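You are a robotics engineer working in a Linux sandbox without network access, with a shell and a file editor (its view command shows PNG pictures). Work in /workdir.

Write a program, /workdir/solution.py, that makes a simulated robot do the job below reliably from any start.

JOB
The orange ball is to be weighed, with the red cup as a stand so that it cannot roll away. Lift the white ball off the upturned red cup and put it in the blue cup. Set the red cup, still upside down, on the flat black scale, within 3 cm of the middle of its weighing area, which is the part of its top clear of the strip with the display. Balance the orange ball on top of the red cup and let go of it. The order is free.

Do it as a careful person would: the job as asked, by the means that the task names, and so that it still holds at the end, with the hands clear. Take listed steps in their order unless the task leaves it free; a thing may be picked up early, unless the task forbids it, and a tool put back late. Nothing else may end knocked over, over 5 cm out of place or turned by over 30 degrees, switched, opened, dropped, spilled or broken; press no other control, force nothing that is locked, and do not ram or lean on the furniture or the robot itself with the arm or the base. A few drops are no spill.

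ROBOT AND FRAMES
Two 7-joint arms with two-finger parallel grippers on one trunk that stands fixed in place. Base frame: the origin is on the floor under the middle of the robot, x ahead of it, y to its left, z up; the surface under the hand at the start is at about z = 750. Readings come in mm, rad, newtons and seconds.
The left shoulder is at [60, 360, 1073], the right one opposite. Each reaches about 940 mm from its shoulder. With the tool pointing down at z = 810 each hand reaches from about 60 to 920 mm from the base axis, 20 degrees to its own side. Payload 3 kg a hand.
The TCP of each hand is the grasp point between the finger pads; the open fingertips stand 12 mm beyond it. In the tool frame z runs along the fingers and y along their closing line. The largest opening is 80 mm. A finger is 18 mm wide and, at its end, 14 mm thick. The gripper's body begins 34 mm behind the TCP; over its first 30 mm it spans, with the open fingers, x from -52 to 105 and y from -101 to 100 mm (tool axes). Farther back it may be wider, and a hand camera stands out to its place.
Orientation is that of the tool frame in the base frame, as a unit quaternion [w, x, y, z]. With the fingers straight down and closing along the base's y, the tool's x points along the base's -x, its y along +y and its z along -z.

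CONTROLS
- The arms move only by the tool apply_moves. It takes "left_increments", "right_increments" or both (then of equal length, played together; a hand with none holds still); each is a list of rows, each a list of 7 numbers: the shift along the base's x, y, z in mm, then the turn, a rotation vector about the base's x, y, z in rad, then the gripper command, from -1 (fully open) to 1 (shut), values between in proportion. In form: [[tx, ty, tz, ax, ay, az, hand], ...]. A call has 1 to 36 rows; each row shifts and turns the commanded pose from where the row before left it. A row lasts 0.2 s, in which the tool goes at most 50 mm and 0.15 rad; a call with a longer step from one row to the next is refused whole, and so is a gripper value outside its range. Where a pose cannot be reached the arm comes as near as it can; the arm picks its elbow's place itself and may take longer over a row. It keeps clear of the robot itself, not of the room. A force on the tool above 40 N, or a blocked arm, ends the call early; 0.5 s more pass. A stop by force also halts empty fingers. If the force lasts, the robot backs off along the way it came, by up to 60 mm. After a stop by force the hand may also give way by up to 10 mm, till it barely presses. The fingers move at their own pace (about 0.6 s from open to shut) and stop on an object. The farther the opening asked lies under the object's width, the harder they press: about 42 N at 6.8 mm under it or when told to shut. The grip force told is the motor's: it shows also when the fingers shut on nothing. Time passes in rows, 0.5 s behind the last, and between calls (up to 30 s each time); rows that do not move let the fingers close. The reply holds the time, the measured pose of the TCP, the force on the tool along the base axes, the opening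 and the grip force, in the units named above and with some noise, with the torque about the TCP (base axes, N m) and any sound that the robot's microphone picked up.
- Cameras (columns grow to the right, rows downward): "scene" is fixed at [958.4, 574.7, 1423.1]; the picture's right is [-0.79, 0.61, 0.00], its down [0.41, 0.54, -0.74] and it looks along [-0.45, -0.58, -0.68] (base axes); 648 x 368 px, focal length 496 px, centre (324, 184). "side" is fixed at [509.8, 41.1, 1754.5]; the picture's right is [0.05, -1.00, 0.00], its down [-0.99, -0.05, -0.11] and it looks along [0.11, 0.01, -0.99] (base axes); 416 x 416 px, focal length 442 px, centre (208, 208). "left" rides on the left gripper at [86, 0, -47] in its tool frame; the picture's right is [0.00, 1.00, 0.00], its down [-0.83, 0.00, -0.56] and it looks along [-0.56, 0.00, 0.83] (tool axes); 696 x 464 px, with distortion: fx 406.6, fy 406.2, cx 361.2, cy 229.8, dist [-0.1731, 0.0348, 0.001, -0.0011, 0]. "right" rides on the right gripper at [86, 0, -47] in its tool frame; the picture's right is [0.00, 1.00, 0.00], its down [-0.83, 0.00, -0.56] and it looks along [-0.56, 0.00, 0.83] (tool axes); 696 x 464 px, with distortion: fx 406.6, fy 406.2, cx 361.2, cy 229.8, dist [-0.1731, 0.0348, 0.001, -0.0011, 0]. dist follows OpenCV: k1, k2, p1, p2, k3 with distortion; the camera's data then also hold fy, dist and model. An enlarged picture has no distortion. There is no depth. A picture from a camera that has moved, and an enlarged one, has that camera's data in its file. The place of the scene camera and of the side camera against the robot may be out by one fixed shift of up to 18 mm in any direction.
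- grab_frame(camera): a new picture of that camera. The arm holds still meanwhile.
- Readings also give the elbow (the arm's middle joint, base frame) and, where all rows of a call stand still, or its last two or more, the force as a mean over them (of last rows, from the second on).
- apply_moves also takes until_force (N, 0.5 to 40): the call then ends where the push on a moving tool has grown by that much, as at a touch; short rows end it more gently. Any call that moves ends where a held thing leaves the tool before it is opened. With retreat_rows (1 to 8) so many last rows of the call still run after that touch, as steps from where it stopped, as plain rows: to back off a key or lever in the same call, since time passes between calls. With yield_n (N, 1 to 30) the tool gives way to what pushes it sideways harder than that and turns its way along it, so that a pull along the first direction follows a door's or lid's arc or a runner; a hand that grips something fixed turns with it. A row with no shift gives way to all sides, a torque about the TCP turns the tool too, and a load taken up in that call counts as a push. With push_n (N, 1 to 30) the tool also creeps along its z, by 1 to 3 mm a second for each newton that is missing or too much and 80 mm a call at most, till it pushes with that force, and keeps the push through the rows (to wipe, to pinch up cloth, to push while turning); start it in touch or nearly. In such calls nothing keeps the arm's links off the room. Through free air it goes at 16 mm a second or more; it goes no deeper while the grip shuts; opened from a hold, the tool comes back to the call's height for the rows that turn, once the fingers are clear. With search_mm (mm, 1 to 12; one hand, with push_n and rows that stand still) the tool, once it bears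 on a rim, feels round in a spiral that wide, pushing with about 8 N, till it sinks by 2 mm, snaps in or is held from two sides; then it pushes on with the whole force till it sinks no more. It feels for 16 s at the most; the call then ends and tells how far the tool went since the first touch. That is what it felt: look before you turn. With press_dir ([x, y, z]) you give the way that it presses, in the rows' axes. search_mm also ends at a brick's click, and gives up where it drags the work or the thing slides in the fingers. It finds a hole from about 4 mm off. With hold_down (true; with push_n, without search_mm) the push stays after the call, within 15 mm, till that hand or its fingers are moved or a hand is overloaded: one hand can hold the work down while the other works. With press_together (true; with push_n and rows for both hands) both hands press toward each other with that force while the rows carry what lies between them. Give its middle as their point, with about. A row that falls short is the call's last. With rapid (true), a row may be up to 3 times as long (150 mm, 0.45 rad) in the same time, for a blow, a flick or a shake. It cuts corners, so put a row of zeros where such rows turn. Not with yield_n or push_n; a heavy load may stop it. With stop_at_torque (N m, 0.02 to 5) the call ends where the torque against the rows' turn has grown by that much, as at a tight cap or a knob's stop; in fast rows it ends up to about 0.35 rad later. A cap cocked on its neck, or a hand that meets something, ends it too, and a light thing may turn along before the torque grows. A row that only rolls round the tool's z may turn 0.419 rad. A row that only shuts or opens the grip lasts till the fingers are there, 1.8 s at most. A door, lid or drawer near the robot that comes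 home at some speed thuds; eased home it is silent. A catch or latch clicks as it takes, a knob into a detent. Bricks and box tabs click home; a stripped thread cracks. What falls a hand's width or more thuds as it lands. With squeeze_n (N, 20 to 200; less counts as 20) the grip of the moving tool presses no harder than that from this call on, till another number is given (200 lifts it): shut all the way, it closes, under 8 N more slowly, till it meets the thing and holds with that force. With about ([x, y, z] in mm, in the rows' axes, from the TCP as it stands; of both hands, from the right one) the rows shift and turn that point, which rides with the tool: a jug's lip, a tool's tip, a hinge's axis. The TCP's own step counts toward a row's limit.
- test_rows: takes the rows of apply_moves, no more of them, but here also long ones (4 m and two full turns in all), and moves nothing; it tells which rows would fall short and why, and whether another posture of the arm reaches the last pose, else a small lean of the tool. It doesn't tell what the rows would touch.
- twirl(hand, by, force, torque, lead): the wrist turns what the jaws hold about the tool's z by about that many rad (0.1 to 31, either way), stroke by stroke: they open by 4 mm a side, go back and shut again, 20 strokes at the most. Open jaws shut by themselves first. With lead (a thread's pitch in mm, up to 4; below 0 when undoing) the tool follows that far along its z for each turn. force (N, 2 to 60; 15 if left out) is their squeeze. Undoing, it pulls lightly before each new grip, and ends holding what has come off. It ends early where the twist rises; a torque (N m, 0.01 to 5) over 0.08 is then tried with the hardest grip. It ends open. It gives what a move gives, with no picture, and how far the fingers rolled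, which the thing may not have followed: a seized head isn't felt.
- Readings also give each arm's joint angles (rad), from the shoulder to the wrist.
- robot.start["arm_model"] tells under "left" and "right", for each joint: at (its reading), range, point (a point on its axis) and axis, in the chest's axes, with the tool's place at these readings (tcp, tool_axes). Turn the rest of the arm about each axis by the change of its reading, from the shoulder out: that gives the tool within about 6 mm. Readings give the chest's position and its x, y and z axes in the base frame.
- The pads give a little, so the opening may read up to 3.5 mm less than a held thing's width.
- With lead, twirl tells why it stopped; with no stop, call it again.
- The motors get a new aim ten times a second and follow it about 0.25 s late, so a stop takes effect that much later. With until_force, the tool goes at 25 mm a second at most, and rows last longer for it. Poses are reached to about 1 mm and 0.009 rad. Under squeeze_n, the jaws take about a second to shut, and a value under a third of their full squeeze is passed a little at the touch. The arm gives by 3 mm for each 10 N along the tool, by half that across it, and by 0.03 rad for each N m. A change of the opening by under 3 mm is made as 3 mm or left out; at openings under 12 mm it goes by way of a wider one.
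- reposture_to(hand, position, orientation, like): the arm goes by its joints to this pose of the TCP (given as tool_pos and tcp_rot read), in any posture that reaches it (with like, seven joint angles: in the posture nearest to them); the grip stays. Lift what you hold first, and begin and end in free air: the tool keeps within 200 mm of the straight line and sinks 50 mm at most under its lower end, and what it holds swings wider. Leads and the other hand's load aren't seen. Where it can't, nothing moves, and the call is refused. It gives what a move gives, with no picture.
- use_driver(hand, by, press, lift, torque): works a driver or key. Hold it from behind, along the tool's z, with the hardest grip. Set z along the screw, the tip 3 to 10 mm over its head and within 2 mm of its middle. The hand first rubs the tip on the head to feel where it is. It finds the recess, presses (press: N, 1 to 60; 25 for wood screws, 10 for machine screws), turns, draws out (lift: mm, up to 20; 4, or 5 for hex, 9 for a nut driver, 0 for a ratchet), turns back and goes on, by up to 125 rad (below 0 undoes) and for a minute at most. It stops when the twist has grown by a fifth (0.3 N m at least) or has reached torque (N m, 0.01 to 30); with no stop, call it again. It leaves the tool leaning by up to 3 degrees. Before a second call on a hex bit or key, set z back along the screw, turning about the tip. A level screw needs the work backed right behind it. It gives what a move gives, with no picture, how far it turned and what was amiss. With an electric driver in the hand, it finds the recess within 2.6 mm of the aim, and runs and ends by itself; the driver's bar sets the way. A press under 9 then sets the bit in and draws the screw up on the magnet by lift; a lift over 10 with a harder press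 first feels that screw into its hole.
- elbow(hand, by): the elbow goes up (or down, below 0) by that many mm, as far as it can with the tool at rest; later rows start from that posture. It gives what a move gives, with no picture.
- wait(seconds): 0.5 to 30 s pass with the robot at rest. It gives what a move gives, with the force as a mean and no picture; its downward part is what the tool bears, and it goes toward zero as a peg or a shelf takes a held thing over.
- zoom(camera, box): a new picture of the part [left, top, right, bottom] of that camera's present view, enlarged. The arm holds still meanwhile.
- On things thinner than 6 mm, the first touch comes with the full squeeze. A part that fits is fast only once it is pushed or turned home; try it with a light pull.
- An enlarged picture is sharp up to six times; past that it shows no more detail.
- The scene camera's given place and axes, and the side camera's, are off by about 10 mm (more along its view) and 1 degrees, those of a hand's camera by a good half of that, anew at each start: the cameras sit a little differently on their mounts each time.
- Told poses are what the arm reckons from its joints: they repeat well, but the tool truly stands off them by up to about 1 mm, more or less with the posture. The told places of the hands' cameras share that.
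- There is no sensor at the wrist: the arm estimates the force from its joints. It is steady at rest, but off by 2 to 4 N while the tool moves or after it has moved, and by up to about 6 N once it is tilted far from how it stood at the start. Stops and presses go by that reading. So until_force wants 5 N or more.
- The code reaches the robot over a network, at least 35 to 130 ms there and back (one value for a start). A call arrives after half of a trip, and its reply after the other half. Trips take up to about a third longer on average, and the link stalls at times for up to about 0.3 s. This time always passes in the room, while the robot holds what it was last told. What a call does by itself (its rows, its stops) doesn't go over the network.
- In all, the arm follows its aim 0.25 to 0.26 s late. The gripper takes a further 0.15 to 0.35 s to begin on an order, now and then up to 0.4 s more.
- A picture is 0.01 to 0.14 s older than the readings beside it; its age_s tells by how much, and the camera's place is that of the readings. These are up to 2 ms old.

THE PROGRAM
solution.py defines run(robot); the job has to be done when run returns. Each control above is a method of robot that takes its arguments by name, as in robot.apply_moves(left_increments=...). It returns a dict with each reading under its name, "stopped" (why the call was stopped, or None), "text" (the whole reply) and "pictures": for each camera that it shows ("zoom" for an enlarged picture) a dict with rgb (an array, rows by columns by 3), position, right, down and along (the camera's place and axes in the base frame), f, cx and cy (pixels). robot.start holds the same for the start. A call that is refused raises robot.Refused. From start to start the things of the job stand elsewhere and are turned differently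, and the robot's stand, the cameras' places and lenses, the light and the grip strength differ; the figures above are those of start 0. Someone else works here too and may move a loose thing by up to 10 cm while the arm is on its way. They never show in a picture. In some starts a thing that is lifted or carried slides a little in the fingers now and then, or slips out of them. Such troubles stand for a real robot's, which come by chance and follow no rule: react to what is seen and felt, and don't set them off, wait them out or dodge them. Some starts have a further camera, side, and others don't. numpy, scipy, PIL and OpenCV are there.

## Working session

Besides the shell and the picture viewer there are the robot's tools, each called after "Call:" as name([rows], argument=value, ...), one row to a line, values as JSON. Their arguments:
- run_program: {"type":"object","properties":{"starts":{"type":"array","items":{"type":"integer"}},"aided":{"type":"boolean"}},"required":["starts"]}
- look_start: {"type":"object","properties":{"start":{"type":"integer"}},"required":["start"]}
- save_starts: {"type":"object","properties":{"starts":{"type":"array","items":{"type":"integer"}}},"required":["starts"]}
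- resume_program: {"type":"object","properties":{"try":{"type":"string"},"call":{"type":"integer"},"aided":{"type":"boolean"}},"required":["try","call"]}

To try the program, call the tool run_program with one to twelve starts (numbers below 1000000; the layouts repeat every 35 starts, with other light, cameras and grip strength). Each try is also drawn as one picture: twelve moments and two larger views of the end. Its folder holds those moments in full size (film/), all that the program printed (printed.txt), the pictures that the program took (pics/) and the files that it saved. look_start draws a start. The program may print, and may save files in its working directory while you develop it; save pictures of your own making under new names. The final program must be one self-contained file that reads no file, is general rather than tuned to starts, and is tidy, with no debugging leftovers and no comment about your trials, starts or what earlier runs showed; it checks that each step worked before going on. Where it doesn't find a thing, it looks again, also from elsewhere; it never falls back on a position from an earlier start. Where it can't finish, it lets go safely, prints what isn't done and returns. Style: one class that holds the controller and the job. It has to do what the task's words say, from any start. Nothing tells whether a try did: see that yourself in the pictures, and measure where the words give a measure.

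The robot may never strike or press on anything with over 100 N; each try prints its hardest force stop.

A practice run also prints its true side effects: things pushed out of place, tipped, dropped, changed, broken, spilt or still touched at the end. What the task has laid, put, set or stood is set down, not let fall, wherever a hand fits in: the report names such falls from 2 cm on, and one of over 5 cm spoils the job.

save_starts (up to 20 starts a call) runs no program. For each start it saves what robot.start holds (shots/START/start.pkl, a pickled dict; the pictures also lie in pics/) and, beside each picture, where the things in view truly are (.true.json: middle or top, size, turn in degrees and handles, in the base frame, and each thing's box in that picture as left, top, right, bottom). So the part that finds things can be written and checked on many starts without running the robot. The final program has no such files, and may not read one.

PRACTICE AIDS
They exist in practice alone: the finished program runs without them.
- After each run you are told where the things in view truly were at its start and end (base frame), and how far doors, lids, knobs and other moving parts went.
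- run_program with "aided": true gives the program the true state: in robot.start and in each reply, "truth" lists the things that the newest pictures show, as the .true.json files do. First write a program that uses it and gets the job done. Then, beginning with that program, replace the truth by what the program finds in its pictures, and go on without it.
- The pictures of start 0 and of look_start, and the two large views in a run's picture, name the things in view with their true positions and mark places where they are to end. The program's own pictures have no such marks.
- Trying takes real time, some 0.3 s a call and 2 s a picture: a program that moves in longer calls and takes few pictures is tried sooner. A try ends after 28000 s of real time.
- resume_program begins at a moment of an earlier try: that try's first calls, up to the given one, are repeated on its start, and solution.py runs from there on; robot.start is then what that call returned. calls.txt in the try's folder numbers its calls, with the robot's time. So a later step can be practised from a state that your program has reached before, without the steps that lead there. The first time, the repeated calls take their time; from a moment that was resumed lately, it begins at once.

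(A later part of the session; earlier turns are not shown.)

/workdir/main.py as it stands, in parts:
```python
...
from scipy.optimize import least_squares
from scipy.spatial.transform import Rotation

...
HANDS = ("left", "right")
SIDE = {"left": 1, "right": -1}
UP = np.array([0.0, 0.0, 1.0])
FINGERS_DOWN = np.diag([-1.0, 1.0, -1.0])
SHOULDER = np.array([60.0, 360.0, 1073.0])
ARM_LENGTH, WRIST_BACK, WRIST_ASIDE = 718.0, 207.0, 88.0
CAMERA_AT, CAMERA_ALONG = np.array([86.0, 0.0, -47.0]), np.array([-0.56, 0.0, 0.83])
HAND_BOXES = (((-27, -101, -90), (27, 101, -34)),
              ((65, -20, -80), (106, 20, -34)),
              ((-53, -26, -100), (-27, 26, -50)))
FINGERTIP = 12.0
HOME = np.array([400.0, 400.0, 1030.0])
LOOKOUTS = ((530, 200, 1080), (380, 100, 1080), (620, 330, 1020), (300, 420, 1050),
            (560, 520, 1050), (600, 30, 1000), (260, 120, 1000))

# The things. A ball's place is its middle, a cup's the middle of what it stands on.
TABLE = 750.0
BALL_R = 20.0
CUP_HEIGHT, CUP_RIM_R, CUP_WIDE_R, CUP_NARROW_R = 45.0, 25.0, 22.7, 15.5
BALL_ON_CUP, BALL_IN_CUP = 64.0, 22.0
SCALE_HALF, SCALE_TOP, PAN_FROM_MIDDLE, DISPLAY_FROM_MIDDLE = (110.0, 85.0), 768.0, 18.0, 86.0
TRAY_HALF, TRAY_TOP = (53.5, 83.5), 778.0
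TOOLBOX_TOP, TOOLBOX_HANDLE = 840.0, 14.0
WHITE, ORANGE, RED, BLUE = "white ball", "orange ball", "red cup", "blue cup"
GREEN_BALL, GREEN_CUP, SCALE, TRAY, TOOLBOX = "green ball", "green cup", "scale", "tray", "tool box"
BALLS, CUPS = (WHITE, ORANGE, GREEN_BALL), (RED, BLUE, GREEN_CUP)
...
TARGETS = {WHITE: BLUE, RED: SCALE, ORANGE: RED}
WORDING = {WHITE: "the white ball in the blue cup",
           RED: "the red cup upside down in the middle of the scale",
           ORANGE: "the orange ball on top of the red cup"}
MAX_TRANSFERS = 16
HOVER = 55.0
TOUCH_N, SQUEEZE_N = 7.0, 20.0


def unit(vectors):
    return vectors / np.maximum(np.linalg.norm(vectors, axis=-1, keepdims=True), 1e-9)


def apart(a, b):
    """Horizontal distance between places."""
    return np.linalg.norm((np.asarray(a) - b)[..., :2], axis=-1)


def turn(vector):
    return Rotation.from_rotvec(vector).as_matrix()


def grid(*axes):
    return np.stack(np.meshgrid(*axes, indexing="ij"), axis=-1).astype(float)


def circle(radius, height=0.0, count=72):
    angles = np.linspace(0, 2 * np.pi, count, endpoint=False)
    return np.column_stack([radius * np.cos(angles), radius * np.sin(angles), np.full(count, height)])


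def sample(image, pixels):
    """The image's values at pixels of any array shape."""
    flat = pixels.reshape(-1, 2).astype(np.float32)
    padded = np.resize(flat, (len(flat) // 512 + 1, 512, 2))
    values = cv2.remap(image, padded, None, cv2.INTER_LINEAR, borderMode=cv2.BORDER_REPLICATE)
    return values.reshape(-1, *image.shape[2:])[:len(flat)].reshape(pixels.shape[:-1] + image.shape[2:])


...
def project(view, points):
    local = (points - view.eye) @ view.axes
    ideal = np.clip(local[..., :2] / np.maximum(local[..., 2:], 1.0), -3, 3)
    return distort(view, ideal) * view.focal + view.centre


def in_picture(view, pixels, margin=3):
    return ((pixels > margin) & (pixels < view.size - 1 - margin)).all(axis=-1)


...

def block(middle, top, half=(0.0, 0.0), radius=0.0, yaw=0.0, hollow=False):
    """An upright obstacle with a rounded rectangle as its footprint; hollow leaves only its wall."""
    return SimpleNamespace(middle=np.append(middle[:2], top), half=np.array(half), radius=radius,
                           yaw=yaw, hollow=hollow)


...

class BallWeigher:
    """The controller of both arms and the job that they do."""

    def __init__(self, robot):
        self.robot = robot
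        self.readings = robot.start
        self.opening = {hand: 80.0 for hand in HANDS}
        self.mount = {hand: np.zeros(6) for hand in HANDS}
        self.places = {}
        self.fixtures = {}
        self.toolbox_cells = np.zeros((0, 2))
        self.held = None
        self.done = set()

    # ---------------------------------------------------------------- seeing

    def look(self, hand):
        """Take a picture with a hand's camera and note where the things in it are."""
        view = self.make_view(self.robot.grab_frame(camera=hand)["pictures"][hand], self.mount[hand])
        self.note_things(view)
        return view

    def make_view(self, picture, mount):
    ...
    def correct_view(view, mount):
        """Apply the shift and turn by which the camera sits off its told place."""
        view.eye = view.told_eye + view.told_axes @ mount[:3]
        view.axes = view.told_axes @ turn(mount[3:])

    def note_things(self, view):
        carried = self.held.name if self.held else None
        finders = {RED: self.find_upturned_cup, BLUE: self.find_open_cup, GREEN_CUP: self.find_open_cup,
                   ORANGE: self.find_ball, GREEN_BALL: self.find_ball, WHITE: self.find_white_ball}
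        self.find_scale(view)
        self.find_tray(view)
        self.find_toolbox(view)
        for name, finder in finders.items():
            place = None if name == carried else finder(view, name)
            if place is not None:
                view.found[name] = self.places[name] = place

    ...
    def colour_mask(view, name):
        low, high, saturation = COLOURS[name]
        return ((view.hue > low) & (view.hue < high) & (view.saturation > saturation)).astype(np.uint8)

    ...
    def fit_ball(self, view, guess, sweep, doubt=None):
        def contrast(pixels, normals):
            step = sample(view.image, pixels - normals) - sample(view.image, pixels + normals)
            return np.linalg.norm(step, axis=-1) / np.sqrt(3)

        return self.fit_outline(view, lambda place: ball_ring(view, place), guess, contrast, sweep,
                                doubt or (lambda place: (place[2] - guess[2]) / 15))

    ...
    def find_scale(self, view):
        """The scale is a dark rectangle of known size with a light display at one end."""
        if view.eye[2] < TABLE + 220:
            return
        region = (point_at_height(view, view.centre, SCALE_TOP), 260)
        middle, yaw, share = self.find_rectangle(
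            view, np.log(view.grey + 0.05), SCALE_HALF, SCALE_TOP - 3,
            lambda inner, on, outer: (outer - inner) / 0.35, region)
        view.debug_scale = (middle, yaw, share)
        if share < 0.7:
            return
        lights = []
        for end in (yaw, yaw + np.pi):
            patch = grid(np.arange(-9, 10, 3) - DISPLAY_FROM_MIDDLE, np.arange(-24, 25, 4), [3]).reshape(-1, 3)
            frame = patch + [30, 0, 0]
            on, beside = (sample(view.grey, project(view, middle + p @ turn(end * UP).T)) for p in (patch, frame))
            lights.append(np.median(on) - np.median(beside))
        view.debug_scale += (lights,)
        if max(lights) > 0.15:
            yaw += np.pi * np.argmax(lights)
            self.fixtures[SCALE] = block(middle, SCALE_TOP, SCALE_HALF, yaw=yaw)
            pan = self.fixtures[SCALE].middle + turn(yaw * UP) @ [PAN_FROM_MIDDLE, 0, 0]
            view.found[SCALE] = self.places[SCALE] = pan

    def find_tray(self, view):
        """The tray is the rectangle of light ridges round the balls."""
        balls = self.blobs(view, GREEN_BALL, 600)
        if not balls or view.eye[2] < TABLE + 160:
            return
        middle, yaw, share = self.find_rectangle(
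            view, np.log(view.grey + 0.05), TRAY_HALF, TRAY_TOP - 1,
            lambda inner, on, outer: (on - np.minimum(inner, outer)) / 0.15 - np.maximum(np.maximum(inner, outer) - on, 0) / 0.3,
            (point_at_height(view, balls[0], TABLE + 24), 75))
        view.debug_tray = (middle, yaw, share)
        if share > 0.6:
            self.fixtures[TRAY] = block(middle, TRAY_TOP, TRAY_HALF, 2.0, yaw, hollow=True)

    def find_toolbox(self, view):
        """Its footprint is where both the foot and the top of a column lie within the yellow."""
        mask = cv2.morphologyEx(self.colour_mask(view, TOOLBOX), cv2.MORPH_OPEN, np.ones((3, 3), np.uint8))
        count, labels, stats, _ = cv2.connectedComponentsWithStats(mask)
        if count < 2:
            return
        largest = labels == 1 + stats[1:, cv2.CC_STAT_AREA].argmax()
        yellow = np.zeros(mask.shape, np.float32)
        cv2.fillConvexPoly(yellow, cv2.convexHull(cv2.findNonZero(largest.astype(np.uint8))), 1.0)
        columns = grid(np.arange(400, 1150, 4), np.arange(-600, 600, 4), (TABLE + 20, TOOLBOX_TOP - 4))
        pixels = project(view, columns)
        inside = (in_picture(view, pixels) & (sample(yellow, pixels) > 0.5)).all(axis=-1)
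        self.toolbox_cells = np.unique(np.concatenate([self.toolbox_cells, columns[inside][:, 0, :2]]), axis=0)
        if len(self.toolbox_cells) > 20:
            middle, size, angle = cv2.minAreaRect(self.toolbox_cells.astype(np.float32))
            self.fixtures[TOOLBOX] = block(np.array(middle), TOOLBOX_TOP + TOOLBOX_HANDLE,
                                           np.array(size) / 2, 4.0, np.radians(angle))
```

```bash
cd /workdir; python3 - <<'E'
s=open('main.py').read()
a=s.index('def block('); b=s.index('class BallWeigher')
s=s[:a]+'''def rectangle(middle, half, yaw):
    return middle + grid((-half[0], half[0]), (-half[1], half[1]), [0]).reshape(-1, 3) @ turn(yaw * UP).T


def block(corners, top, hollow=False):
    """An upright obstacle on a convex footprint; a hollow one is only its wall."""
    return SimpleNamespace(sides=ConvexHull(corners[:, :2]).equations, top=top, hollow=hollow)


def gap_to(solid, points):
    """Distance of points from a block; below zero inside it."""
    aside = (points[..., :2] @ solid.sides[:, :2].T + solid.sides[:, 2]).max(axis=-1)
    if solid.hollow:
        aside = np.abs(aside) - 2
    above = points[..., 2] - solid.top
    return np.hypot(np.maximum(aside, 0), np.maximum(above, 0)) + np.minimum(np.maximum(aside, above), 0)


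def finger_points(opening):
    """Points on the two fingers, in the tool frame; the fingers thicken towards the hand."""
    points = grid((-9, 0, 9), (0, 0.5, 1), np.linspace(-30, FINGERTIP, 8)).reshape(-1, 3)
    points[:, 1] = opening / 2 + points[:, 1] * (14 + 0.3 * (FINGERTIP - points[:, 2]))
    return np.concatenate([points, points * [1, -1, 1]])


def hand_points(opening):
    """Points on the gripper, its camera and its fingers, in the tool frame."""
    boxes = [grid(*(np.linspace(a, b, int((b - a) / 14) + 2) for a, b in zip(low, high))).reshape(-1, 3)
             for low, high in HAND_BOXES]
    return np.concatenate(boxes + [finger_points(opening)])


def shoulder(hand):
    return SHOULDER * [1, SIDE[hand], 1]


def in_reach(hand, position, rotation):
    """Whether the wrist can stand where this pose of the tool needs it, with some bend to spare."""
    local = (position - shoulder(hand)) @ rotation
    stretch = np.hypot(local[2] - WRIST_BACK, np.hypot(*local[:2]) - WRIST_ASIDE)
    return 220 < stretch < ARM_LENGTH - 15


'''+s[b:]
s=s.replace('from scipy.spatial.transform','from scipy.spatial import ConvexHull\nfrom scipy.spatial.transform')
s=s.replace('''            view, np.log(view.grey + 0.05), SCALE_HALF, SCALE_TOP - 3,''','''            view, np.log(view.image.mean(axis=2) + 0.05), SCALE_HALF, SCALE_TOP - 3,''')
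s=s.replace('''            self.fixtures[SCALE] = block(middle, SCALE_TOP, SCALE_HALF, yaw=yaw)
            pan = self.fixtures[SCALE].middle + turn(yaw * UP) @ [PAN_FROM_MIDDLE, 0, 0]
''','''            self.fixtures[SCALE] = block(rectangle(middle, SCALE_HALF, yaw), SCALE_TOP)
            pan = middle + turn(yaw * UP) @ [PAN_FROM_MIDDLE, 0, 3]
''')
s=s.replace("block(middle, TRAY_TOP, TRAY_HALF, 2.0, yaw, hollow=True)","block(rectangle(middle, TRAY_HALF, yaw), TRAY_TOP, hollow=True)")
a=s.index('    def find_toolbox')
s=s[:a]+'''    def find_toolbox(self, view):
        """Its footprint is where both the foot and the top of a column look yellow."""
        yellow = self.colour_mask(view, TOOLBOX).astype(np.float32)
        columns = grid(np.arange(400, 1150, 4), np.arange(-600, 600, 4), (TABLE + 8, TOOLBOX_TOP - 4))
        pixels = project(view, columns)
        inside = (in_picture(view, pixels) & (sample(yellow, pixels) > 0.5)).all(axis=-1)
        inside = cv2.morphologyEx(inside.astype(np.uint8), cv2.MORPH_OPEN, np.ones((3, 3), np.uint8)) > 0
        if inside.any():
            self.toolbox_cells = np.concatenate([self.toolbox_cells, columns[inside][:, 0, :2]])
            self.fixtures[TOOLBOX] = block(self.toolbox_cells, TOOLBOX_TOP + TOOLBOX_HANDLE)

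    def note_bare_spots(self, view):
        """Mark the spots in the reach of both hands that show nothing but plain table top."""
        steps = np.arange(-50, 51, 5)
        pixels = project(view, SPARE_SPOTS[:, None, None] + grid(steps, steps, [0])[:, :, 0])
        shades = np.log(sample(view.grey, pixels) + 0.05)
        roughness = np.maximum(*(np.abs(np.diff(shades, axis=k)).max(axis=(1, 2)) for k in (1, 2)))
        seen = in_picture(view, pixels).all(axis=(1, 2))
        self.bare |= seen & (roughness < 0.15) & (shades.min(axis=(1, 2)) > -0.7)

    def still_there(self, view, name):
        """A check from so near that the fingers hide part of the thing."""
        place = self.places[name]
        if name in BALLS:
            seen, share = self.fit_ball(view, place, 0, lambda seen: (seen - place) / 3)
            return share > 0.2 and apart(seen, place) < 5
        wall = circle(17.0, 15.0)
        pixels = project(view, place + wall[unit(wall[:, :2]) @ unit((view.eye - place)[:2]) > 0.6])
        return sample(self.colour_mask(view, name).astype(np.float32), pixels).mean() > 0.8

    def measure_grip(self, view):
        """See where the held ball sits in the fingers, as it may have slid."""
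        position, rotation = self.pose(self.held.hand)
        guess = position + rotation @ self.held.offset
        place, share = self.fit_ball(view, guess, 9, lambda place: (place - guess) @ rotation / [3, 1.5, 4])
        offset = (place - position) @ rotation
        if share > 0.25 and abs(offset[1]) < 4 and np.linalg.norm(offset) < 16:
            self.held.offset = offset

    # ---------------------------------------------------------------- moving

    def pose(self, hand):
        w, x, y, z = self.readings[f"{hand}_tcp_rot"]
        return np.array(self.readings[f"{hand}_tool_pos"]), Rotation.from_quat([x, y, z, w]).as_matrix()

    def play(self, hand, rows, **options):
        """Run rows with the grip as it is set. Returns whether all of them ran."""
        rows = [[*map(float, row), 1 - self.opening[hand] / 40] for row in rows]
        for first in range(0, len(rows), 36):
            self.readings = self.robot.apply_moves(**{f"{hand}_increments": rows[first:first + 36]}, **options)
            if self.readings["stopped"]:
                return False
        return True

    def move(self, hand, position, rotation=None, step=45.0, **options):
        """Go in a straight line with a soft start and end, by at most step in a row."""
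        start, turned = self.pose(hand)
        spin = np.zeros(3) if rotation is None else Rotation.from_matrix(rotation @ turned.T).as_rotvec()
        shift = position - start
        count = int(np.ceil(1.5 * max(np.linalg.norm(shift) / step, np.linalg.norm(spin) / 0.14, 1)))
        time = np.linspace(0, 1, count + 1)
        shares = np.diff(time * time * (3 - 2 * time))
        return self.play(hand, np.outer(shares, np.append(shift, spin)), **options)

    def set_grip(self, hand, opening):
        if opening != self.opening[hand]:
            self.opening[hand] = opening
            self.play(hand, np.zeros((1, 6)), squeeze_n=SQUEEZE_N)

    def holding(self):
        """Whether the thing that was picked up is still between the fingers."""
        if self.held and self.readings[f"{self.held.hand}_grip_width"] < 22:
            print(f"The {self.held.name} has left the fingers.")
            self.places[self.held.name] = np.append(self.pose(self.held.hand)[0][:2], TABLE + BALL_R)
            self.held = None
        return self.held is not None

    def obstacles(self, *left_out):
        solids = dict(self.fixtures)
        for name, place in self.places.items():
            if name in BALLS:
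                solids[name] = block(place + circle(BALL_R, count=12), place[2] + BALL_R)
            elif name in CUPS:
                solids[name] = block(place + circle(CUP_RIM_R, count=12), place[2] + CUP_HEIGHT)
        carried = self.held.name if self.held else None
        return [solid for name, solid in solids.items() if name not in (carried, *left_out)]

    def travel(self, hand, position, rotation):
        """Go to a pose in free air, rising on the way as far as the things below need it."""
        start, turned = self.pose(hand)
        spin = Rotation.from_matrix(rotation @ turned.T).as_rotvec()
        body = hand_points(self.readings[f"{hand}_grip_width"])
        loaded = self.held is not None and self.held.hand == hand
        if loaded:
            is_ball = self.held.name in BALLS
            foot = circle(BALL_R, -BALL_R, 12) if is_ball else circle(CUP_RIM_R, 0, 12)
            body = np.concatenate([body, self.held.offset + foot @ (turned if is_ball else self.held.rotation)])
        shares = np.linspace(0, 1, int(apart(start, position) / 15 + 6 * np.linalg.norm(spin)) + 2)
        swept = np.array([body @ (turn(share * spin) @ turned).T for share in shares])
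        solids = self.obstacles()
        for height in np.arange(TABLE + (50 if loaded else 110), TABLE + 300, 8):
            first, last = (np.append(end[:2], max(end[2], height)) for end in (start, position))
            points = swept + (first + shares[:, None] * (last - first))[:, None]
            if all(gap_to(solid, points[points[..., 2] < solid.top + 15]).min(initial=99) > 12 for solid in solids):
                break
        step = 25.0 if loaded else 45.0
        for target, attitude in ((first, turned), (last, rotation), (position, rotation), (position, rotation)):
            now, current = self.pose(hand)
            if np.linalg.norm(target - now) > 2 or np.abs(attitude - current).max() > 0.03:
                if not self.move(hand, target, attitude, step):
                    return False
        return np.linalg.norm(self.pose(hand)[0] - position) < 5

    def go_home(self, hand):
        self.travel(hand, HOME * [1, SIDE[hand], 1], FINGERS_DOWN)

    def make_room_for(self, hand):
        other = HANDS[1 - HANDS.index(hand)]
        if SIDE[other] * self.pose(other)[0][1] < HOME[1] - 50:
            self.go_home(other)

    # ---------------------------------------------------------------- finding

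    def look_at(self, hand, place, distance=260.0, rotation=FINGERS_DOWN, aside=(0, 0, 0)):
        """Take a picture with a place near the middle of it."""
        position = place - rotation @ (CAMERA_AT + distance * CAMERA_ALONG + aside)
        position[2] = max(position[2], TABLE + 130)
        outward = unit(np.append((position - shoulder(hand))[:2], 0))
        for pull in np.arange(0, 400, 5) * (1 if apart(position, shoulder(hand)) > 500 else -1):
            if in_reach(hand, position - pull * outward, rotation):
                self.make_room_for(hand)
                self.travel(hand, position - pull * outward, rotation)
                break
        return self.look(hand)

    def look_out(self, hand, lookout):
        self.make_room_for(hand)
        self.travel(hand, np.multiply(lookout, [1, SIDE[hand], 1]), FINGERS_DOWN)
        return self.look(hand)

    def inspect(self, name, hand=None):
        """Look at a thing where it was last seen. Returns the view if it shows the thing."""
        if name not in self.places:
            return None
        hand = hand or min(HANDS, key=lambda hand: apart(shoulder(hand), self.places[name]))
        for distance in (380.0, 440.0) if name == SCALE else (260.0, 380.0):
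            view = self.look_at(hand, self.places[name], distance)
            if name in view.found:
                return view
        return None

    def find(self, name):
        """A fresh view of a thing; where it is not at its last place, the table is searched."""
        view = self.inspect(name)
        for lookout, hand in product(LOOKOUTS, HANDS):
            if view is None and name in self.look_out(hand, lookout).found:
                view = self.inspect(name)
        if view is None:
            raise RuntimeError(f"the {name} is not to be seen")
        return view

    def calibrate(self, hand):
        """Find how the hand's camera sits on its mount, from views of one ball all round."""
        for lookout in LOOKOUTS:
            found = self.look_out(hand, lookout).found
            balls = [name for name in BALLS if name in found]
            if not balls:
                continue
            name = min(balls, key=lambda name: apart(shoulder(hand), found[name]))
            sightings = []
            for spin, distance, aside in CALIBRATION_VIEWS:
                view = self.look_at(hand, self.places[name], distance, turn(spin) @ FINGERS_DOWN, aside)
                if name in view.found:
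                    sightings.append((view, (view.found[name] - view.eye) @ view.axes))
            if len(sightings) >= len(CALIBRATION_VIEWS) - 1 and self.solve_mount(hand, sightings):
                return
        raise RuntimeError(f"the {hand} camera could not be calibrated")

    def solve_mount(self, hand, sightings):
        """Fit the mount so that all sightings, given in the camera's axes, meet in one point."""
        def residuals(values):
            mount, ball, size_error = values[:6], values[6:9], values[9]
            terms = [mount[:3] / 10, mount[3:] / 0.02, [size_error / 0.02]]
            for view, seen in sightings:
                self.correct_view(view, mount)
                distance = np.linalg.norm(seen)
                miss = (ball - view.eye) @ view.axes - seen * (1 + size_error * distance / 200)
                along = miss @ unit(seen)
                terms += [(miss - along * unit(seen)) / 0.5, [along * 2e4 / distance ** 2]]
            return np.concatenate(terms)

        view, seen = sightings[0]
        start = np.concatenate([np.zeros(6), view.eye + view.axes @ seen, [0]])
        fit = least_squares(residuals, start, x_scale=np.array([1, 1, 1, 0.005, 0.005, 0.005, 1, 1, 1, 0.005]))
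        self.debug_fit = fit
        if np.abs(fit.fun[7:]).max() > 3:
            return False
        self.mount[hand] = fit.x[:6]
        return True

    def survey(self):
        """Calibrate both cameras, then map the table anew with them."""
        for hand in HANDS:
            self.calibrate(hand)
        self.places, self.fixtures, self.toolbox_cells = {}, {}, np.zeros((0, 2))
        for lookout, hand in product(LOOKOUTS, HANDS[::-1]):
            self.look_out(hand, lookout)
            if {WHITE, ORANGE, RED, BLUE, SCALE} <= set(self.places) and self.bare.any():
                break

    # ---------------------------------------------------------------- planning

    def best_pose(self, hand, poses, opening, *left_out):
        """Of the poses in reach, the one that is most upright and keeps the hand clear of things."""
        solids = self.obstacles(*left_out)
        body = hand_points(opening)
        best, least = None, np.inf
        for position, rotation in poses:
            if not (in_reach(hand, position, rotation) and in_reach(hand, position - HOVER * rotation[:, 2], rotation)):
                continue
            points = position + body @ rotation.T
            gaps = np.array([gap_to(solid, points).min() for solid in solids] + [points[:, 2].min() - TABLE])
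            lean, yaw = np.arccos(min(-rotation[2, 2], 1)), np.arctan2(-rotation[0, 1], rotation[1, 1])
            cost = 3 * abs(yaw) + 20 * lean + np.sum(np.maximum(16 - gaps, 0) ** 2) / 6
            if gaps.min() > -2 and cost < least:
                best, least = (position, rotation), cost
                self.debug_plan = (np.degrees(yaw), np.degrees(lean), np.sort(gaps)[:3])
        return best

    @staticmethod
    def attitudes(hand, place):
        """Turns of the tool about the upright, each also with the fingers leaning away from the shoulder."""
        hinge = unit(np.cross(place - shoulder(hand), UP))
        return [turn(lean * hinge) @ turn(yaw * UP) @ FINGERS_DOWN for lean, yaw in product(LEANS, YAWS)]

    def grasp_pose(self, hand, name):
        place = self.places[name]
        rotations = self.attitudes(hand, place)
        if name in BALLS:
            return self.best_pose(hand, [(place - BALL_DEPTH * r[:, 2], r) for r in rotations], BALL_OPENING, name)
        poses = [(place + CUP_GRIP_HEIGHT * UP, r) for r in rotations if abs(r[2, 1]) < 0.05]
        return self.best_pose(hand, poses, CUP_OPENING, name)

    def release_pose(self, hand, grip, target, spot):
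        """The pose in which a gripped thing is let go on a target, or on the table if that is None."""
        if grip.name not in BALLS:
            rotations = [turn(yaw * UP) @ grip.rotation for yaw in YAWS]
            return self.best_pose(hand, [(spot - r @ grip.offset, r) for r in rotations], CUP_OPENING)
        poses = []
        for rotation in self.attitudes(hand, spot):
            position = spot + {RED: BALL_ON_CUP, BLUE: 0, None: BALL_R}[target] * UP - rotation @ grip.offset
            if target == BLUE:
                position[2] = spot[2] + CUP_HEIGHT + 2.5 - (finger_points(34) @ rotation[2]).min()
            poses.append((position, rotation))
        return self.best_pose(hand, poses, BALL_OPENING, target)

    def spare_spot(self, start, goal):
        """A bare spot on the table that makes a short way from start to goal, over as little as can be."""
        solids = self.obstacles()
        shares = np.linspace(0.1, 0.9, 30)[:, None]
        best, least = None, np.inf
        for spot in SPARE_SPOTS[self.bare]:
            way = np.concatenate([spot + shares * (end - spot) for end in (start, goal)]) * [1, 1, 0] + (SCALE_TOP + 5) * UP
            cost = apart(start, spot) + apart(spot, goal) + sum(300 for s in solids if gap_to(s, way).min() < 4.9)
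            if cost < least and all(gap_to(solid, spot).min() > 80 for solid in solids):
                best, least = spot, cost
        return best

    def choose_hand(self, name, target):
        """The hand that can take a thing, if possible one that also reaches its target."""
        def merit(hand):
            pose = self.grasp_pose(hand, name)
            if pose is None:
                return 0
            grip = self.grip_at(hand, name, pose)
            delivers = target and self.release_pose(hand, grip, target, self.places[target]) is not None
            return 1 + bool(delivers) + 100 / max(apart(shoulder(hand), self.places[n]) for n in (name, target or name))

        hand = max(HANDS, key=merit)
        if not merit(hand):
            raise RuntimeError(f"neither hand can get at the {name}")
        return hand

    def grip_at(self, hand, name, pose):
        position, rotation = pose
        return SimpleNamespace(hand=hand, name=name, rotation=rotation,
                               offset=(self.places[name] - position) @ rotation)

    # ---------------------------------------------------------------- handling

    def back_off(self, hand, distance=HOVER):
        position, rotation = self.pose(hand)
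        return self.move(hand, position - distance * rotation[:, 2], step=15.0)

    def lower(self, hand, position, rotation):
        """Go the last stretch gently. Returns by how much a touch stopped the tool short."""
        self.move(hand, position, rotation, step=6.0, until_force=TOUCH_N)
        return np.linalg.norm(self.pose(hand)[0] - position)

    def hover_over(self, hand, name, plan, height):
        """Wait over a thing till a picture from there agrees with the planned pose; returns that pose."""
        pose = plan()
        for _ in range(4):
            if pose is None or not self.travel(hand, pose[0] - height * pose[1][:, 2], pose[1]):
                return None
            before = self.places[name]
            view = self.look(hand)
            if name not in view.found or apart(view.found[name], before) > 12:
                if self.inspect(name, hand) is None:
                    return None
                pose = plan()
                continue
            if self.held and self.holding():
                self.measure_grip(view)
            aimed, pose = pose, plan()
            if pose is not None and np.abs(pose[1] - aimed[1]).max() < 0.3:
                return pose
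        return None

    def pick(self, hand, name):
        """Take a thing and lift it. Returns whether it is held."""
        self.make_room_for(hand)
        self.set_grip(hand, BALL_OPENING if name in BALLS else CUP_OPENING)
        pose = self.hover_over(hand, name, lambda: self.grasp_pose(hand, name), HOVER)
        if pose is None:
            return False
        self.move(hand, pose[0] - (HOVER - 10) * pose[1][:, 2], pose[1], step=15.0)
        if self.lower(hand, *pose) < 4 and self.still_there(self.snap(hand), name):
            self.held = self.grip_at(hand, name, self.pose(hand))
            self.held.offset[1] = 0
            self.set_grip(hand, 0.0)
            self.set_down.discard(name)
        if self.holding():
            self.move(hand, self.pose(hand)[0] + 30 * UP, step=10.0)
        else:
            self.set_grip(hand, BALL_OPENING if name in BALLS else CUP_OPENING)
            self.back_off(hand)
        return self.holding()

    def put(self, target, spot=None):
        """Set the held thing down on a target, or at a spot of the table. Returns whether it did."""
        grip, hand = self.held, self.held.hand

        def plan():
            if not self.holding():
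                return None
            return self.release_pose(hand, grip, target, self.places[target] if target else spot)

        if target in CUPS:
            pose = self.hover_over(hand, target, plan, HOVER - 10)
        else:
            pose = plan()
            if pose is not None and not self.travel(hand, pose[0] + 25 * UP, pose[1]):
                return False
        if pose is None or not self.holding():
            return False
        position, rotation = pose
        if grip.name in BALLS:
            self.move(hand, position + 25 * UP, rotation, step=10.0)
            landed = self.lower(hand, position, rotation) < 6
        else:
            landed = 3 < self.lower(hand, position - 10 * UP, rotation) < 28
        if landed and target in CUPS:
            landed = self.still_there(self.snap(hand), target)
        if not self.holding():
            return False
        if landed:
            position, rotation = self.pose(hand)
            self.places[grip.name] = position + rotation @ grip.offset
            self.held = None
            self.set_down.add(grip.name)
            self.set_grip(hand, 48.0 if grip.name in BALLS else 58.0)
        self.back_off(hand)
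        return landed

    def put_aside(self, goal):
        """Set the held thing down on bare table on the way to a goal."""
        for _ in range(3):
            if not self.holding():
                return
            spot = self.spare_spot(self.pose(self.held.hand)[0], goal)
            if spot is None:
                break
            if not self.put(None, spot):
                self.bare &= apart(SPARE_SPOTS, spot) > 30
        if self.holding():
            raise RuntimeError(f"there is no room to set the {self.held.name} down")

    def transfer(self, name, target):
        """Bring a thing to its target, or as far as bare table that the other hand reaches."""
        if target:
            self.find(target)
        self.find(name)
        hand = self.choose_hand(name, target)
        if not self.pick(hand, name):
            return
        for _ in range(2):
            if target and self.holding() and self.put(target):
                return
        self.put_aside(self.places[target or name])

    # ---------------------------------------------------------------- the job

    def on_red_cup(self, name):
        return (name in self.places and apart(self.places[name], self.places[RED]) < 11
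                and abs(self.places[name][2] - self.places[RED][2] - BALL_ON_CUP) < 12)

    def holds(self, name):
        """Look whether the step for a thing is done."""
        if name == WHITE:
            found = self.find(BLUE).found
            return (WHITE in found and apart(found[WHITE], found[BLUE]) < 10
                    and found[WHITE][2] < found[BLUE][2] + CUP_HEIGHT)
        if name == RED:
            if RED not in self.find(SCALE).found:
                self.find(RED)
            return RED in self.set_down and apart(self.places[RED], self.places[SCALE]) < 22
        return ORANGE in self.find(RED).found and ORANGE in self.set_down and self.on_red_cup(ORANGE)

    def work(self):
        """Do the steps in turn, and look all of them over once more at the end."""
        for _ in range(MAX_TRANSFERS):
            name = next((name for name in TARGETS if name not in self.done), None)
            if name is None:
                self.done = {name for name in TARGETS if self.holds(name)}
                if len(self.done) == len(TARGETS):
                    return
                continue
            if name == RED and self.on_red_cup(ORANGE):
                self.done.discard(ORANGE)
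                self.transfer(ORANGE, None)
                continue
            self.transfer(name, TARGETS[name])
            if self.holds(name):
                self.done.add(name)

    def let_go(self):
        """Leave a held thing on whatever lies below, gently."""
        if self.holding():
            hand = self.held.hand
            position, rotation = self.pose(hand)
            self.lower(hand, np.append(position[:2], TABLE + FINGERTIP + 3), rotation)
            self.held = None
            self.set_grip(hand, CUP_OPENING)
            self.back_off(hand)

    def run(self):
        try:
            self.survey()
            self.work()
        except (RuntimeError, self.robot.Refused) as trouble:
            print(f"Stopping: {trouble}.")
            self.let_go()
        for hand in HANDS:
            self.go_home(hand)
        for name, wording in WORDING.items():
            print("Done:" if name in self.done else "NOT done:", wording)


def run(robot):
    BallWeigher(robot).run()
'''
s=s.replace('''    def look(self, hand):
        """Take a picture with a hand's camera and note where the things in it are."""
        view = self.make_view(self.robot.grab_frame(camera=hand)["pictures"][hand], self.mount[hand])
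''','''    def snap(self, hand):
        return self.make_view(self.robot.grab_frame(camera=hand)["pictures"][hand], self.mount[hand])

    def look(self, hand):
        """Take a picture with a hand's camera and note where the things in it are."""
        view = self.snap(hand)
''')
s=s.replace('''        self.find_toolbox(view)
''','''        self.find_toolbox(view)
        self.note_bare_spots(view)
''')
s=s.replace('''        self.held = None
        self.done = set()
''','''        self.bare = np.zeros(len(SPARE_SPOTS), bool)
        self.held = None
        self.set_down = set()
        self.done = set()
''')
s=s.replace('''LOOKOUTS = ((530, 200, 1080), (380, 100, 1080), (620, 330, 1020), (300, 420, 1050),
            (560, 520, 1050), (600, 30, 1000), (260, 120, 1000))
''','''# Where the left hand looks the table over from; the right hand's places mirror them.
LOOKOUTS = ((440, 180, 1080), (620, 260, 1040), (600, 30, 1000), (280, 100, 1030),
            (320, 440, 1060), (560, 540, 1060))
# The tool's turn, the ball's distance from the camera and its shift off the camera's axis.
CALIBRATION_VIEWS = (((0, 0, 0), 300, (0, 0, 0)), ((0, 0, 0.75), 225, (0, 50, 0)),
                     ((0.3, 0, 0), 225, (33, 0, 22)), ((0, 0, -0.75), 225, (0, -50, 0)),
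                     ((-0.3, 0, 0), 225, (-25, 0, -17)), ((0, 0, 0), 175, (0, 0, 0)))
YAWS = np.radians(np.arange(-105, 106, 15))
LEANS = np.radians([0, 8, 16, 24, 32])
''')
s=s.replace('''HOVER = 55.0
''','''HOVER = 55.0
BALL_OPENING, CUP_OPENING = 54.0, 64.0
BALL_DEPTH, CUP_GRIP_HEIGHT = 3.0, 30.0
SPARE_SPOTS = np.array(list(product(range(380, 561, 20), range(-160, 161, 20), [TABLE])))
''')
open('main.py','w').write(s)
E
cat > dbg.py <<'E'

# ======================= development wrapper =======================
import pickle as _pk, time as _tm
_F=lambda a,n=1:'['+','.join(f'{x:.{n}f}' for x in np.ravel(a))+']'
class Dbg(BallWeigher):
    log=[]
    def __init__(s,r):
        super().__init__(r); s.truth=None; s.npic=0
    def say(s,*a): print(f"{s.readings['time_s']:6.1f}",*a)
    def snap(s,hand):
        r=s.robot.grab_frame(camera=hand); s.truth=r.get('truth'); s.npic+=1
        pic=r['pictures'][hand]
        s.log.append(dict(tag=f"{s.readings['time_s']:.0f}s",hand=hand,pic=pic,mount=s.mount[hand].copy(),pose=s.pose(hand),truth=s.truth,places=dict(s.places),held=None if not s.held else dict(vars(s.held)),w=s.readings[hand+'_grip_width']))
        return s.make_view(pic,s.mount[hand])
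    def err(s,n,p):
        if not s.truth: return _F(p,0)
        c=[np.array(t['centre'])-(22*UP if n in CUPS else 0) for t in s.truth if t['name']==('table tennis ball' if n in BALLS else 'small plastic cup')] if n!=SCALE else [np.array(t['top']) for t in s.truth if t['name']=='bench scale pan']
        if not c: return _F(p,0)+'?'
        e=min((p-x for x in c),key=np.linalg.norm); return 'e'+_F(e,1 if np.abs(e).max()<5 else 0)+('!!' if np.linalg.norm(e)>15 else '')
    def look(s,hand):
        v=super().look(hand)
        s.say(f'look#{len(s.log)-1}',hand[0],_F(s.pose(hand)[0],0),' '.join(n[0]+n.split()[-1][0]+s.err(n,p) for n,p in v.found.items()))
        return v
    def play(s,hand,rows,**o):
        r=super().play(hand,rows,**o)
        ex=[l[:110] for l in s.readings['text'].split('\n') if not l.startswith(('left_','right_','time_s','chest','left joints','right joints'))]
        if ex: s.say('  EXTRA',hand,ex,_F(s.pose(hand)[0]),s.readings[hand+'_contact_force'],s.readings[hand+'_grip_width'])
        elif np.linalg.norm(s.readings[hand+'_contact_force'])>6.5: s.say('  FORCE',hand,_F(s.pose(hand)[0]),s.readings[hand+'_contact_force'])
        return r
    def solve_mount(s,hand,si):
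        r=super().solve_mount(hand,si); f=s.debug_fit; s.say('CAL',hand,r,len(si),_F(f.x[:3]),_F(f.x[3:6],3),_F(f.x[6:9]),f'{f.x[9]:.3f} max {np.abs(f.fun[7:]).max():.2f}'); return r
    def travel(s,hand,p,R):
        r=super().travel(hand,p,R)
        if not r: s.say('  TRAVEL FAILED',hand,_F(p),_F(s.pose(hand)[0]))
        return r
    def lower(s,hand,p,R):
        r=super().lower(hand,p,R); s.say('lower',hand,_F(p),f'short {r:.1f}',s.readings[hand+'_contact_force'],'plan',_F(s.debug_plan[:2],0),_F(s.debug_plan[2],0)); return r
    def still_there(s,v,n):
        r=super().still_there(v,n); s.say(f'still#{len(s.log)-1}',n,r,[(t['centre'],t['tilt']) for t in (s.truth or []) if t['name'] in('table tennis ball','small plastic cup') and apart(t['centre'],s.places[n])<30]); return r
    def measure_grip(s,v):
        a=s.held.offset.copy(); super().measure_grip(v); p,R=s.pose(s.held.hand); s.say('grip',_F(a),'->',_F(s.held.offset),s.err(s.held.name,p+R@s.held.offset))
    def pick(s,hand,n):
        s.say('PICK',hand,n,_F(s.places[n])); r=super().pick(hand,n); s.say('picked',r,s.readings[hand+'_grip_width'],s.readings[hand+'_grasp_force']); return r
    def put(s,t,spot=None):
        s.say('PUT',s.held.name,t,spot); r=super().put(t,spot); s.say('put',r); return r
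    def holds(s,n):
        r=super().holds(n); s.say('HOLDS',n,r); return r
def run(robot):
    j=Dbg(robot); t=_tm.process_time()
    try: j.run()
    finally:
        print('cpu',round(_tm.process_time()-t),'pics',j.npic)
        for e in j.log: e['pic']=dict(e['pic'],rgb=cv2.imencode('.png',e['pic']['rgb'])[1])
        _pk.dump(j.log,open('log.pkl','wb'))
E
cat main.py dbg.py > solution.py; python3 -c "import solution"; df -h /workdir | tail -1
```

```text
/dev/vda        252G  1.7G   80G   3% /
```

Call:
run_program(starts=[0], aided=true)

```text
start 0: the program ran to its end; ended at 303 s after 205 calls; force stops 0; side effects: none; picture: runs/005_start0/film.png
truly, at the start (base frame, mm): table tennis ball middle [687.0, 320.0, 816.0], turned -90.0 degrees; small plastic cup middle [722.0, 173.0, 772.0], turned -49.0 degrees; small plastic cup middle [687.0, 320.0, 774.0], turned -90.0 degrees; bench scale pan top [678.0, -210.0, 768.0], turned -90.0 degrees; table tennis ball middle [665.0, 55.0, 774.0], turned -90.0 degrees; upturned red cup top [687.0, 320.0, 796.0], turned -90.0 degrees; bench scale tare button middle [574.0, -265.0, 769.0], slid to -0.0 (shut 0.0, open 2.0); table tennis ball middle [648.0, -30.0, 774.0], turned -90.0 degrees; bench scale middle [660.0, -210.0, 759.0], turned -90.0 degrees; ball tray middle [660.0, 10.0, 764.0], turned -90.0 degrees; small plastic cup middle [780.0, -40.0, 772.0], turned -90.0 degrees; battery tester middle [630.0, -410.0, 767.0], turned -90.0 degrees; yellow link wire middle [681.0, 406.0, 755.0]; battery tester slider middle [608.0, -441.0, 779.0], slid to -0.0 (shut 0.0, open 12.0); tool box clasp middle [841.0, 9.0, 825.0], turned to 0.0 degrees (shut 0.0, open 80.0); white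 return wire middle [689.0, 427.0, 754.0]
truly, at the end (base frame, mm): table tennis ball middle [722.0, 173.0, 771.0], turned -91.0 degrees; small plastic cup middle [722.0, 173.0, 772.0], turned -49.0 degrees; small plastic cup middle [676.0, -209.0, 790.0], turned -90.0 degrees; bench scale pan top [678.0, -210.0, 768.0], turned -90.0 degrees; table tennis ball middle [675.0, -210.0, 832.0], turned -30.0 degrees; upturned red cup top [676.0, -209.0, 812.0], turned -90.0 degrees; cleaning cloth middle [400.0, -418.0, 753.0], its own corners [[292.0, -327.0, 756.0], [307.0, -526.0, 754.0], [506.0, -509.0, 753.0], [491.0, -310.0, 753.0]], 100% lying open; battery tester slider middle [608.0, -441.0, 779.0], slid to -0.0 (shut 0.0, open 12.0); battery tester spring contact middle [608.0, -373.0, 775.0], slid to -0.0 (shut 0.0, open 4.0); bench scale tare button middle [574.0, -265.0, 769.0], slid to -0.0 (shut 0.0, open 2.0); battery tester middle [630.0, -410.0, 767.0], turned -90.0 degrees; taped wire joint middle [641.0, 496.0, 755.0], turned -104.0 degrees; barrel power jack middle [646.0, 529.0, 760.0], turned -124.0 degrees; yellow link wire middle [681.0, 406.0, 755.0]; white return wire middle [689.0, 427.0, 754.0]; bench scale middle [660.0, -210.0, 759.0], turned -90.0 degrees
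truly, parts that move: bench scale tare button slides from 0 (shut) to 2 (open) mm: -0 at the start, -0 to -0 on the way, -0 at the end; battery tester slider slides from 0 (shut) to 12 (open) mm: -0 at the start, -0 to -0 on the way, -0 at the end; tool box clasp turns from 0 (shut) to 80 (open) degrees: 0 at the start, 0 to 0 on the way, 0 at the end; motor shaft turns from 0 (shut) to 360 (open) degrees: -0 at the start, -0 to -0 on the way, -0 at the end; tool box handle turns from 0 (shut) to 90 (open) degrees: -0 at the start, -0 to -0 on the way, -0 at the end; tool box lid turns from 0 (shut) to 100 (open) degrees: -0 at the start, -0 to -0 on the way, -0 at the end; second left parts cabinet drawer slides from 0 (shut) to 125 (open) mm: 0 at the start, 0 to 0 on the way, 0 at the end; third left parts cabinet drawer slides from 0 (shut) to 125 (open) mm: 0 at the start, 0 to 0 on the way, 0 at the end
 225.5 look#52 l [606,56,940] bce[1.6,-0.6,0.0] gce[2.5,-2.6,-2.6] obe[1.1,-0.6,-1.1] gbe[0.3,-1.0,-1.6] wbe[3.3,0.2,-2.1]
 225.5 PICK right orange ball [666.1,54.4,772.9]
 236.5 look#53 r [666,54,831] obe[0.4,-2.0,-0.7]
 240.8 lower right [665.4,53.0,776.3] short 0.8 [1.2, -0.2, 0.3] plan [-60,0] [3,14,25]
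 240.8 still#54 orange ball True [([665.0, 55.0, 774.0], 0)]
 244.4 picked True 32.8 17.1
 244.4 PUT orange ball red cup None
 249.4 look#55 r [676,-209,880] rce[0.2,-1.1,-0.3] gce[1.4,0.5,-1.8]
 249.4 grip [0.1,0.0,2.2] -> [0.1,0.0,2.2] e[1.5,-0.1,-0.6]
 253.0 lower right [676.4,-210.1,833.9] short 0.6 [0.5, 0.9, 0.7] plan [-0,0] [54,72,94]
 253.0 still#56 red cup True [([676.0, -209.0, 790.0], 180), ([675.0, -210.0, 832.0], 0)]
 256.1 put True
 257.3 look#57 r [617,-211,936] sse[2.5,-2.8,0.0] rce[-1.7,-1.1,1.5] gce[2.0,0.9,-2.9] obe[-0.1,-1.2,-0.7] gbe[0.3,-0.5,-2.2]
 257.3 HOLDS orange ball True
 263.9 look#58 l [664,172,918] bce[0.9,-0.8,-0.2] gce[1.2,-3.5,-2.7]
 263.9 HOLDS white ball False
 269.7 look#59 r [553,-213,1037] sse[2.8,-1.0,0.0] rce[-1.5,-1.2,1.6] gce[107,170,-22]!! obe[0.7,-1.1,-1.0] gbe[-0.7,-1.9,-0.6]
 269.7 HOLDS red cup True
 271.9 look#60 r [615,-211,938] sse[2.2,-0.6,0.0] rce[-1.2,-0.8,1.2] gce[2.4,1.2,-2.8] obe[0.2,-0.9,-0.6] gbe[0.4,-0.5,-1.8]
 271.9 HOLDS orange ball True
 278.6 look#61 l [663,171,918] bce[0.9,-0.7,0.0] gce[1.5,-3.6,-2.6]
 279.8 look#62 l [666,174,938] bce[0.9,-0.7,-0.5] gce[1.2,-3.5,-3.0] gbe[-0.8,-0.4,-1.1] wbe[1.1,-0.7,-1.7]
 279.8 PICK left white ball [723.1,172.3,769.3]
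 284.4 look#63 l [723,172,828] bce[0.3,-0.7,0.6]
 286.9 look#64 l [664,172,938] bce[1.0,-0.5,0.1] gce[1.2,-2.7,-2.1] gbe[-0.2,-0.6,-1.3]
 288.9 look#65 l [596,173,1039] bce[0.5,-0.7,-1.2] gce[105,166,-23]!! gbe[-0.7,-1.4,-2.9]
 288.9 picked False 53.6 0.1
 291.1 look#66 l [664,172,917] bce[0.7,-0.7,-0.2] gce[1.2,-3.4,-2.9] wbe[1.2,-0.9,-1.6]
 291.1 HOLDS white ball True
 291.1 look#67 l [664,172,917] bce[1.0,-0.7,-0.4] gce[1.1,-3.4,-2.7] wbe[0.8,-0.8,-1.0]
 291.1 HOLDS white ball True
 297.1 look#68 r [553,-210,1036] sse[2.7,-1.5,0.0] rce[-1.2,-1.1,1.2] gce[107,170,-22]!! obe[-1.0,-1.1,0.9] gbe[-0.1,-1.1,-1.6]
 297.1 HOLDS red cup True
 299.1 look#69 r [615,-211,938] sse[-2.0,-1.8,0.0] rce[-1.2,-0.9,1.3] gce[2.6,1.1,-2.9] obe[0.4,-1.2,-0.6] gbe[0.5,-0.7,-1.9]
 299.1 HOLDS orange ball True
Done: the white ball in the blue cup
Done: the red cup upside down in the middle of the scale
Done: the orange ball on top of the red cup
cpu 34 pics 70
```

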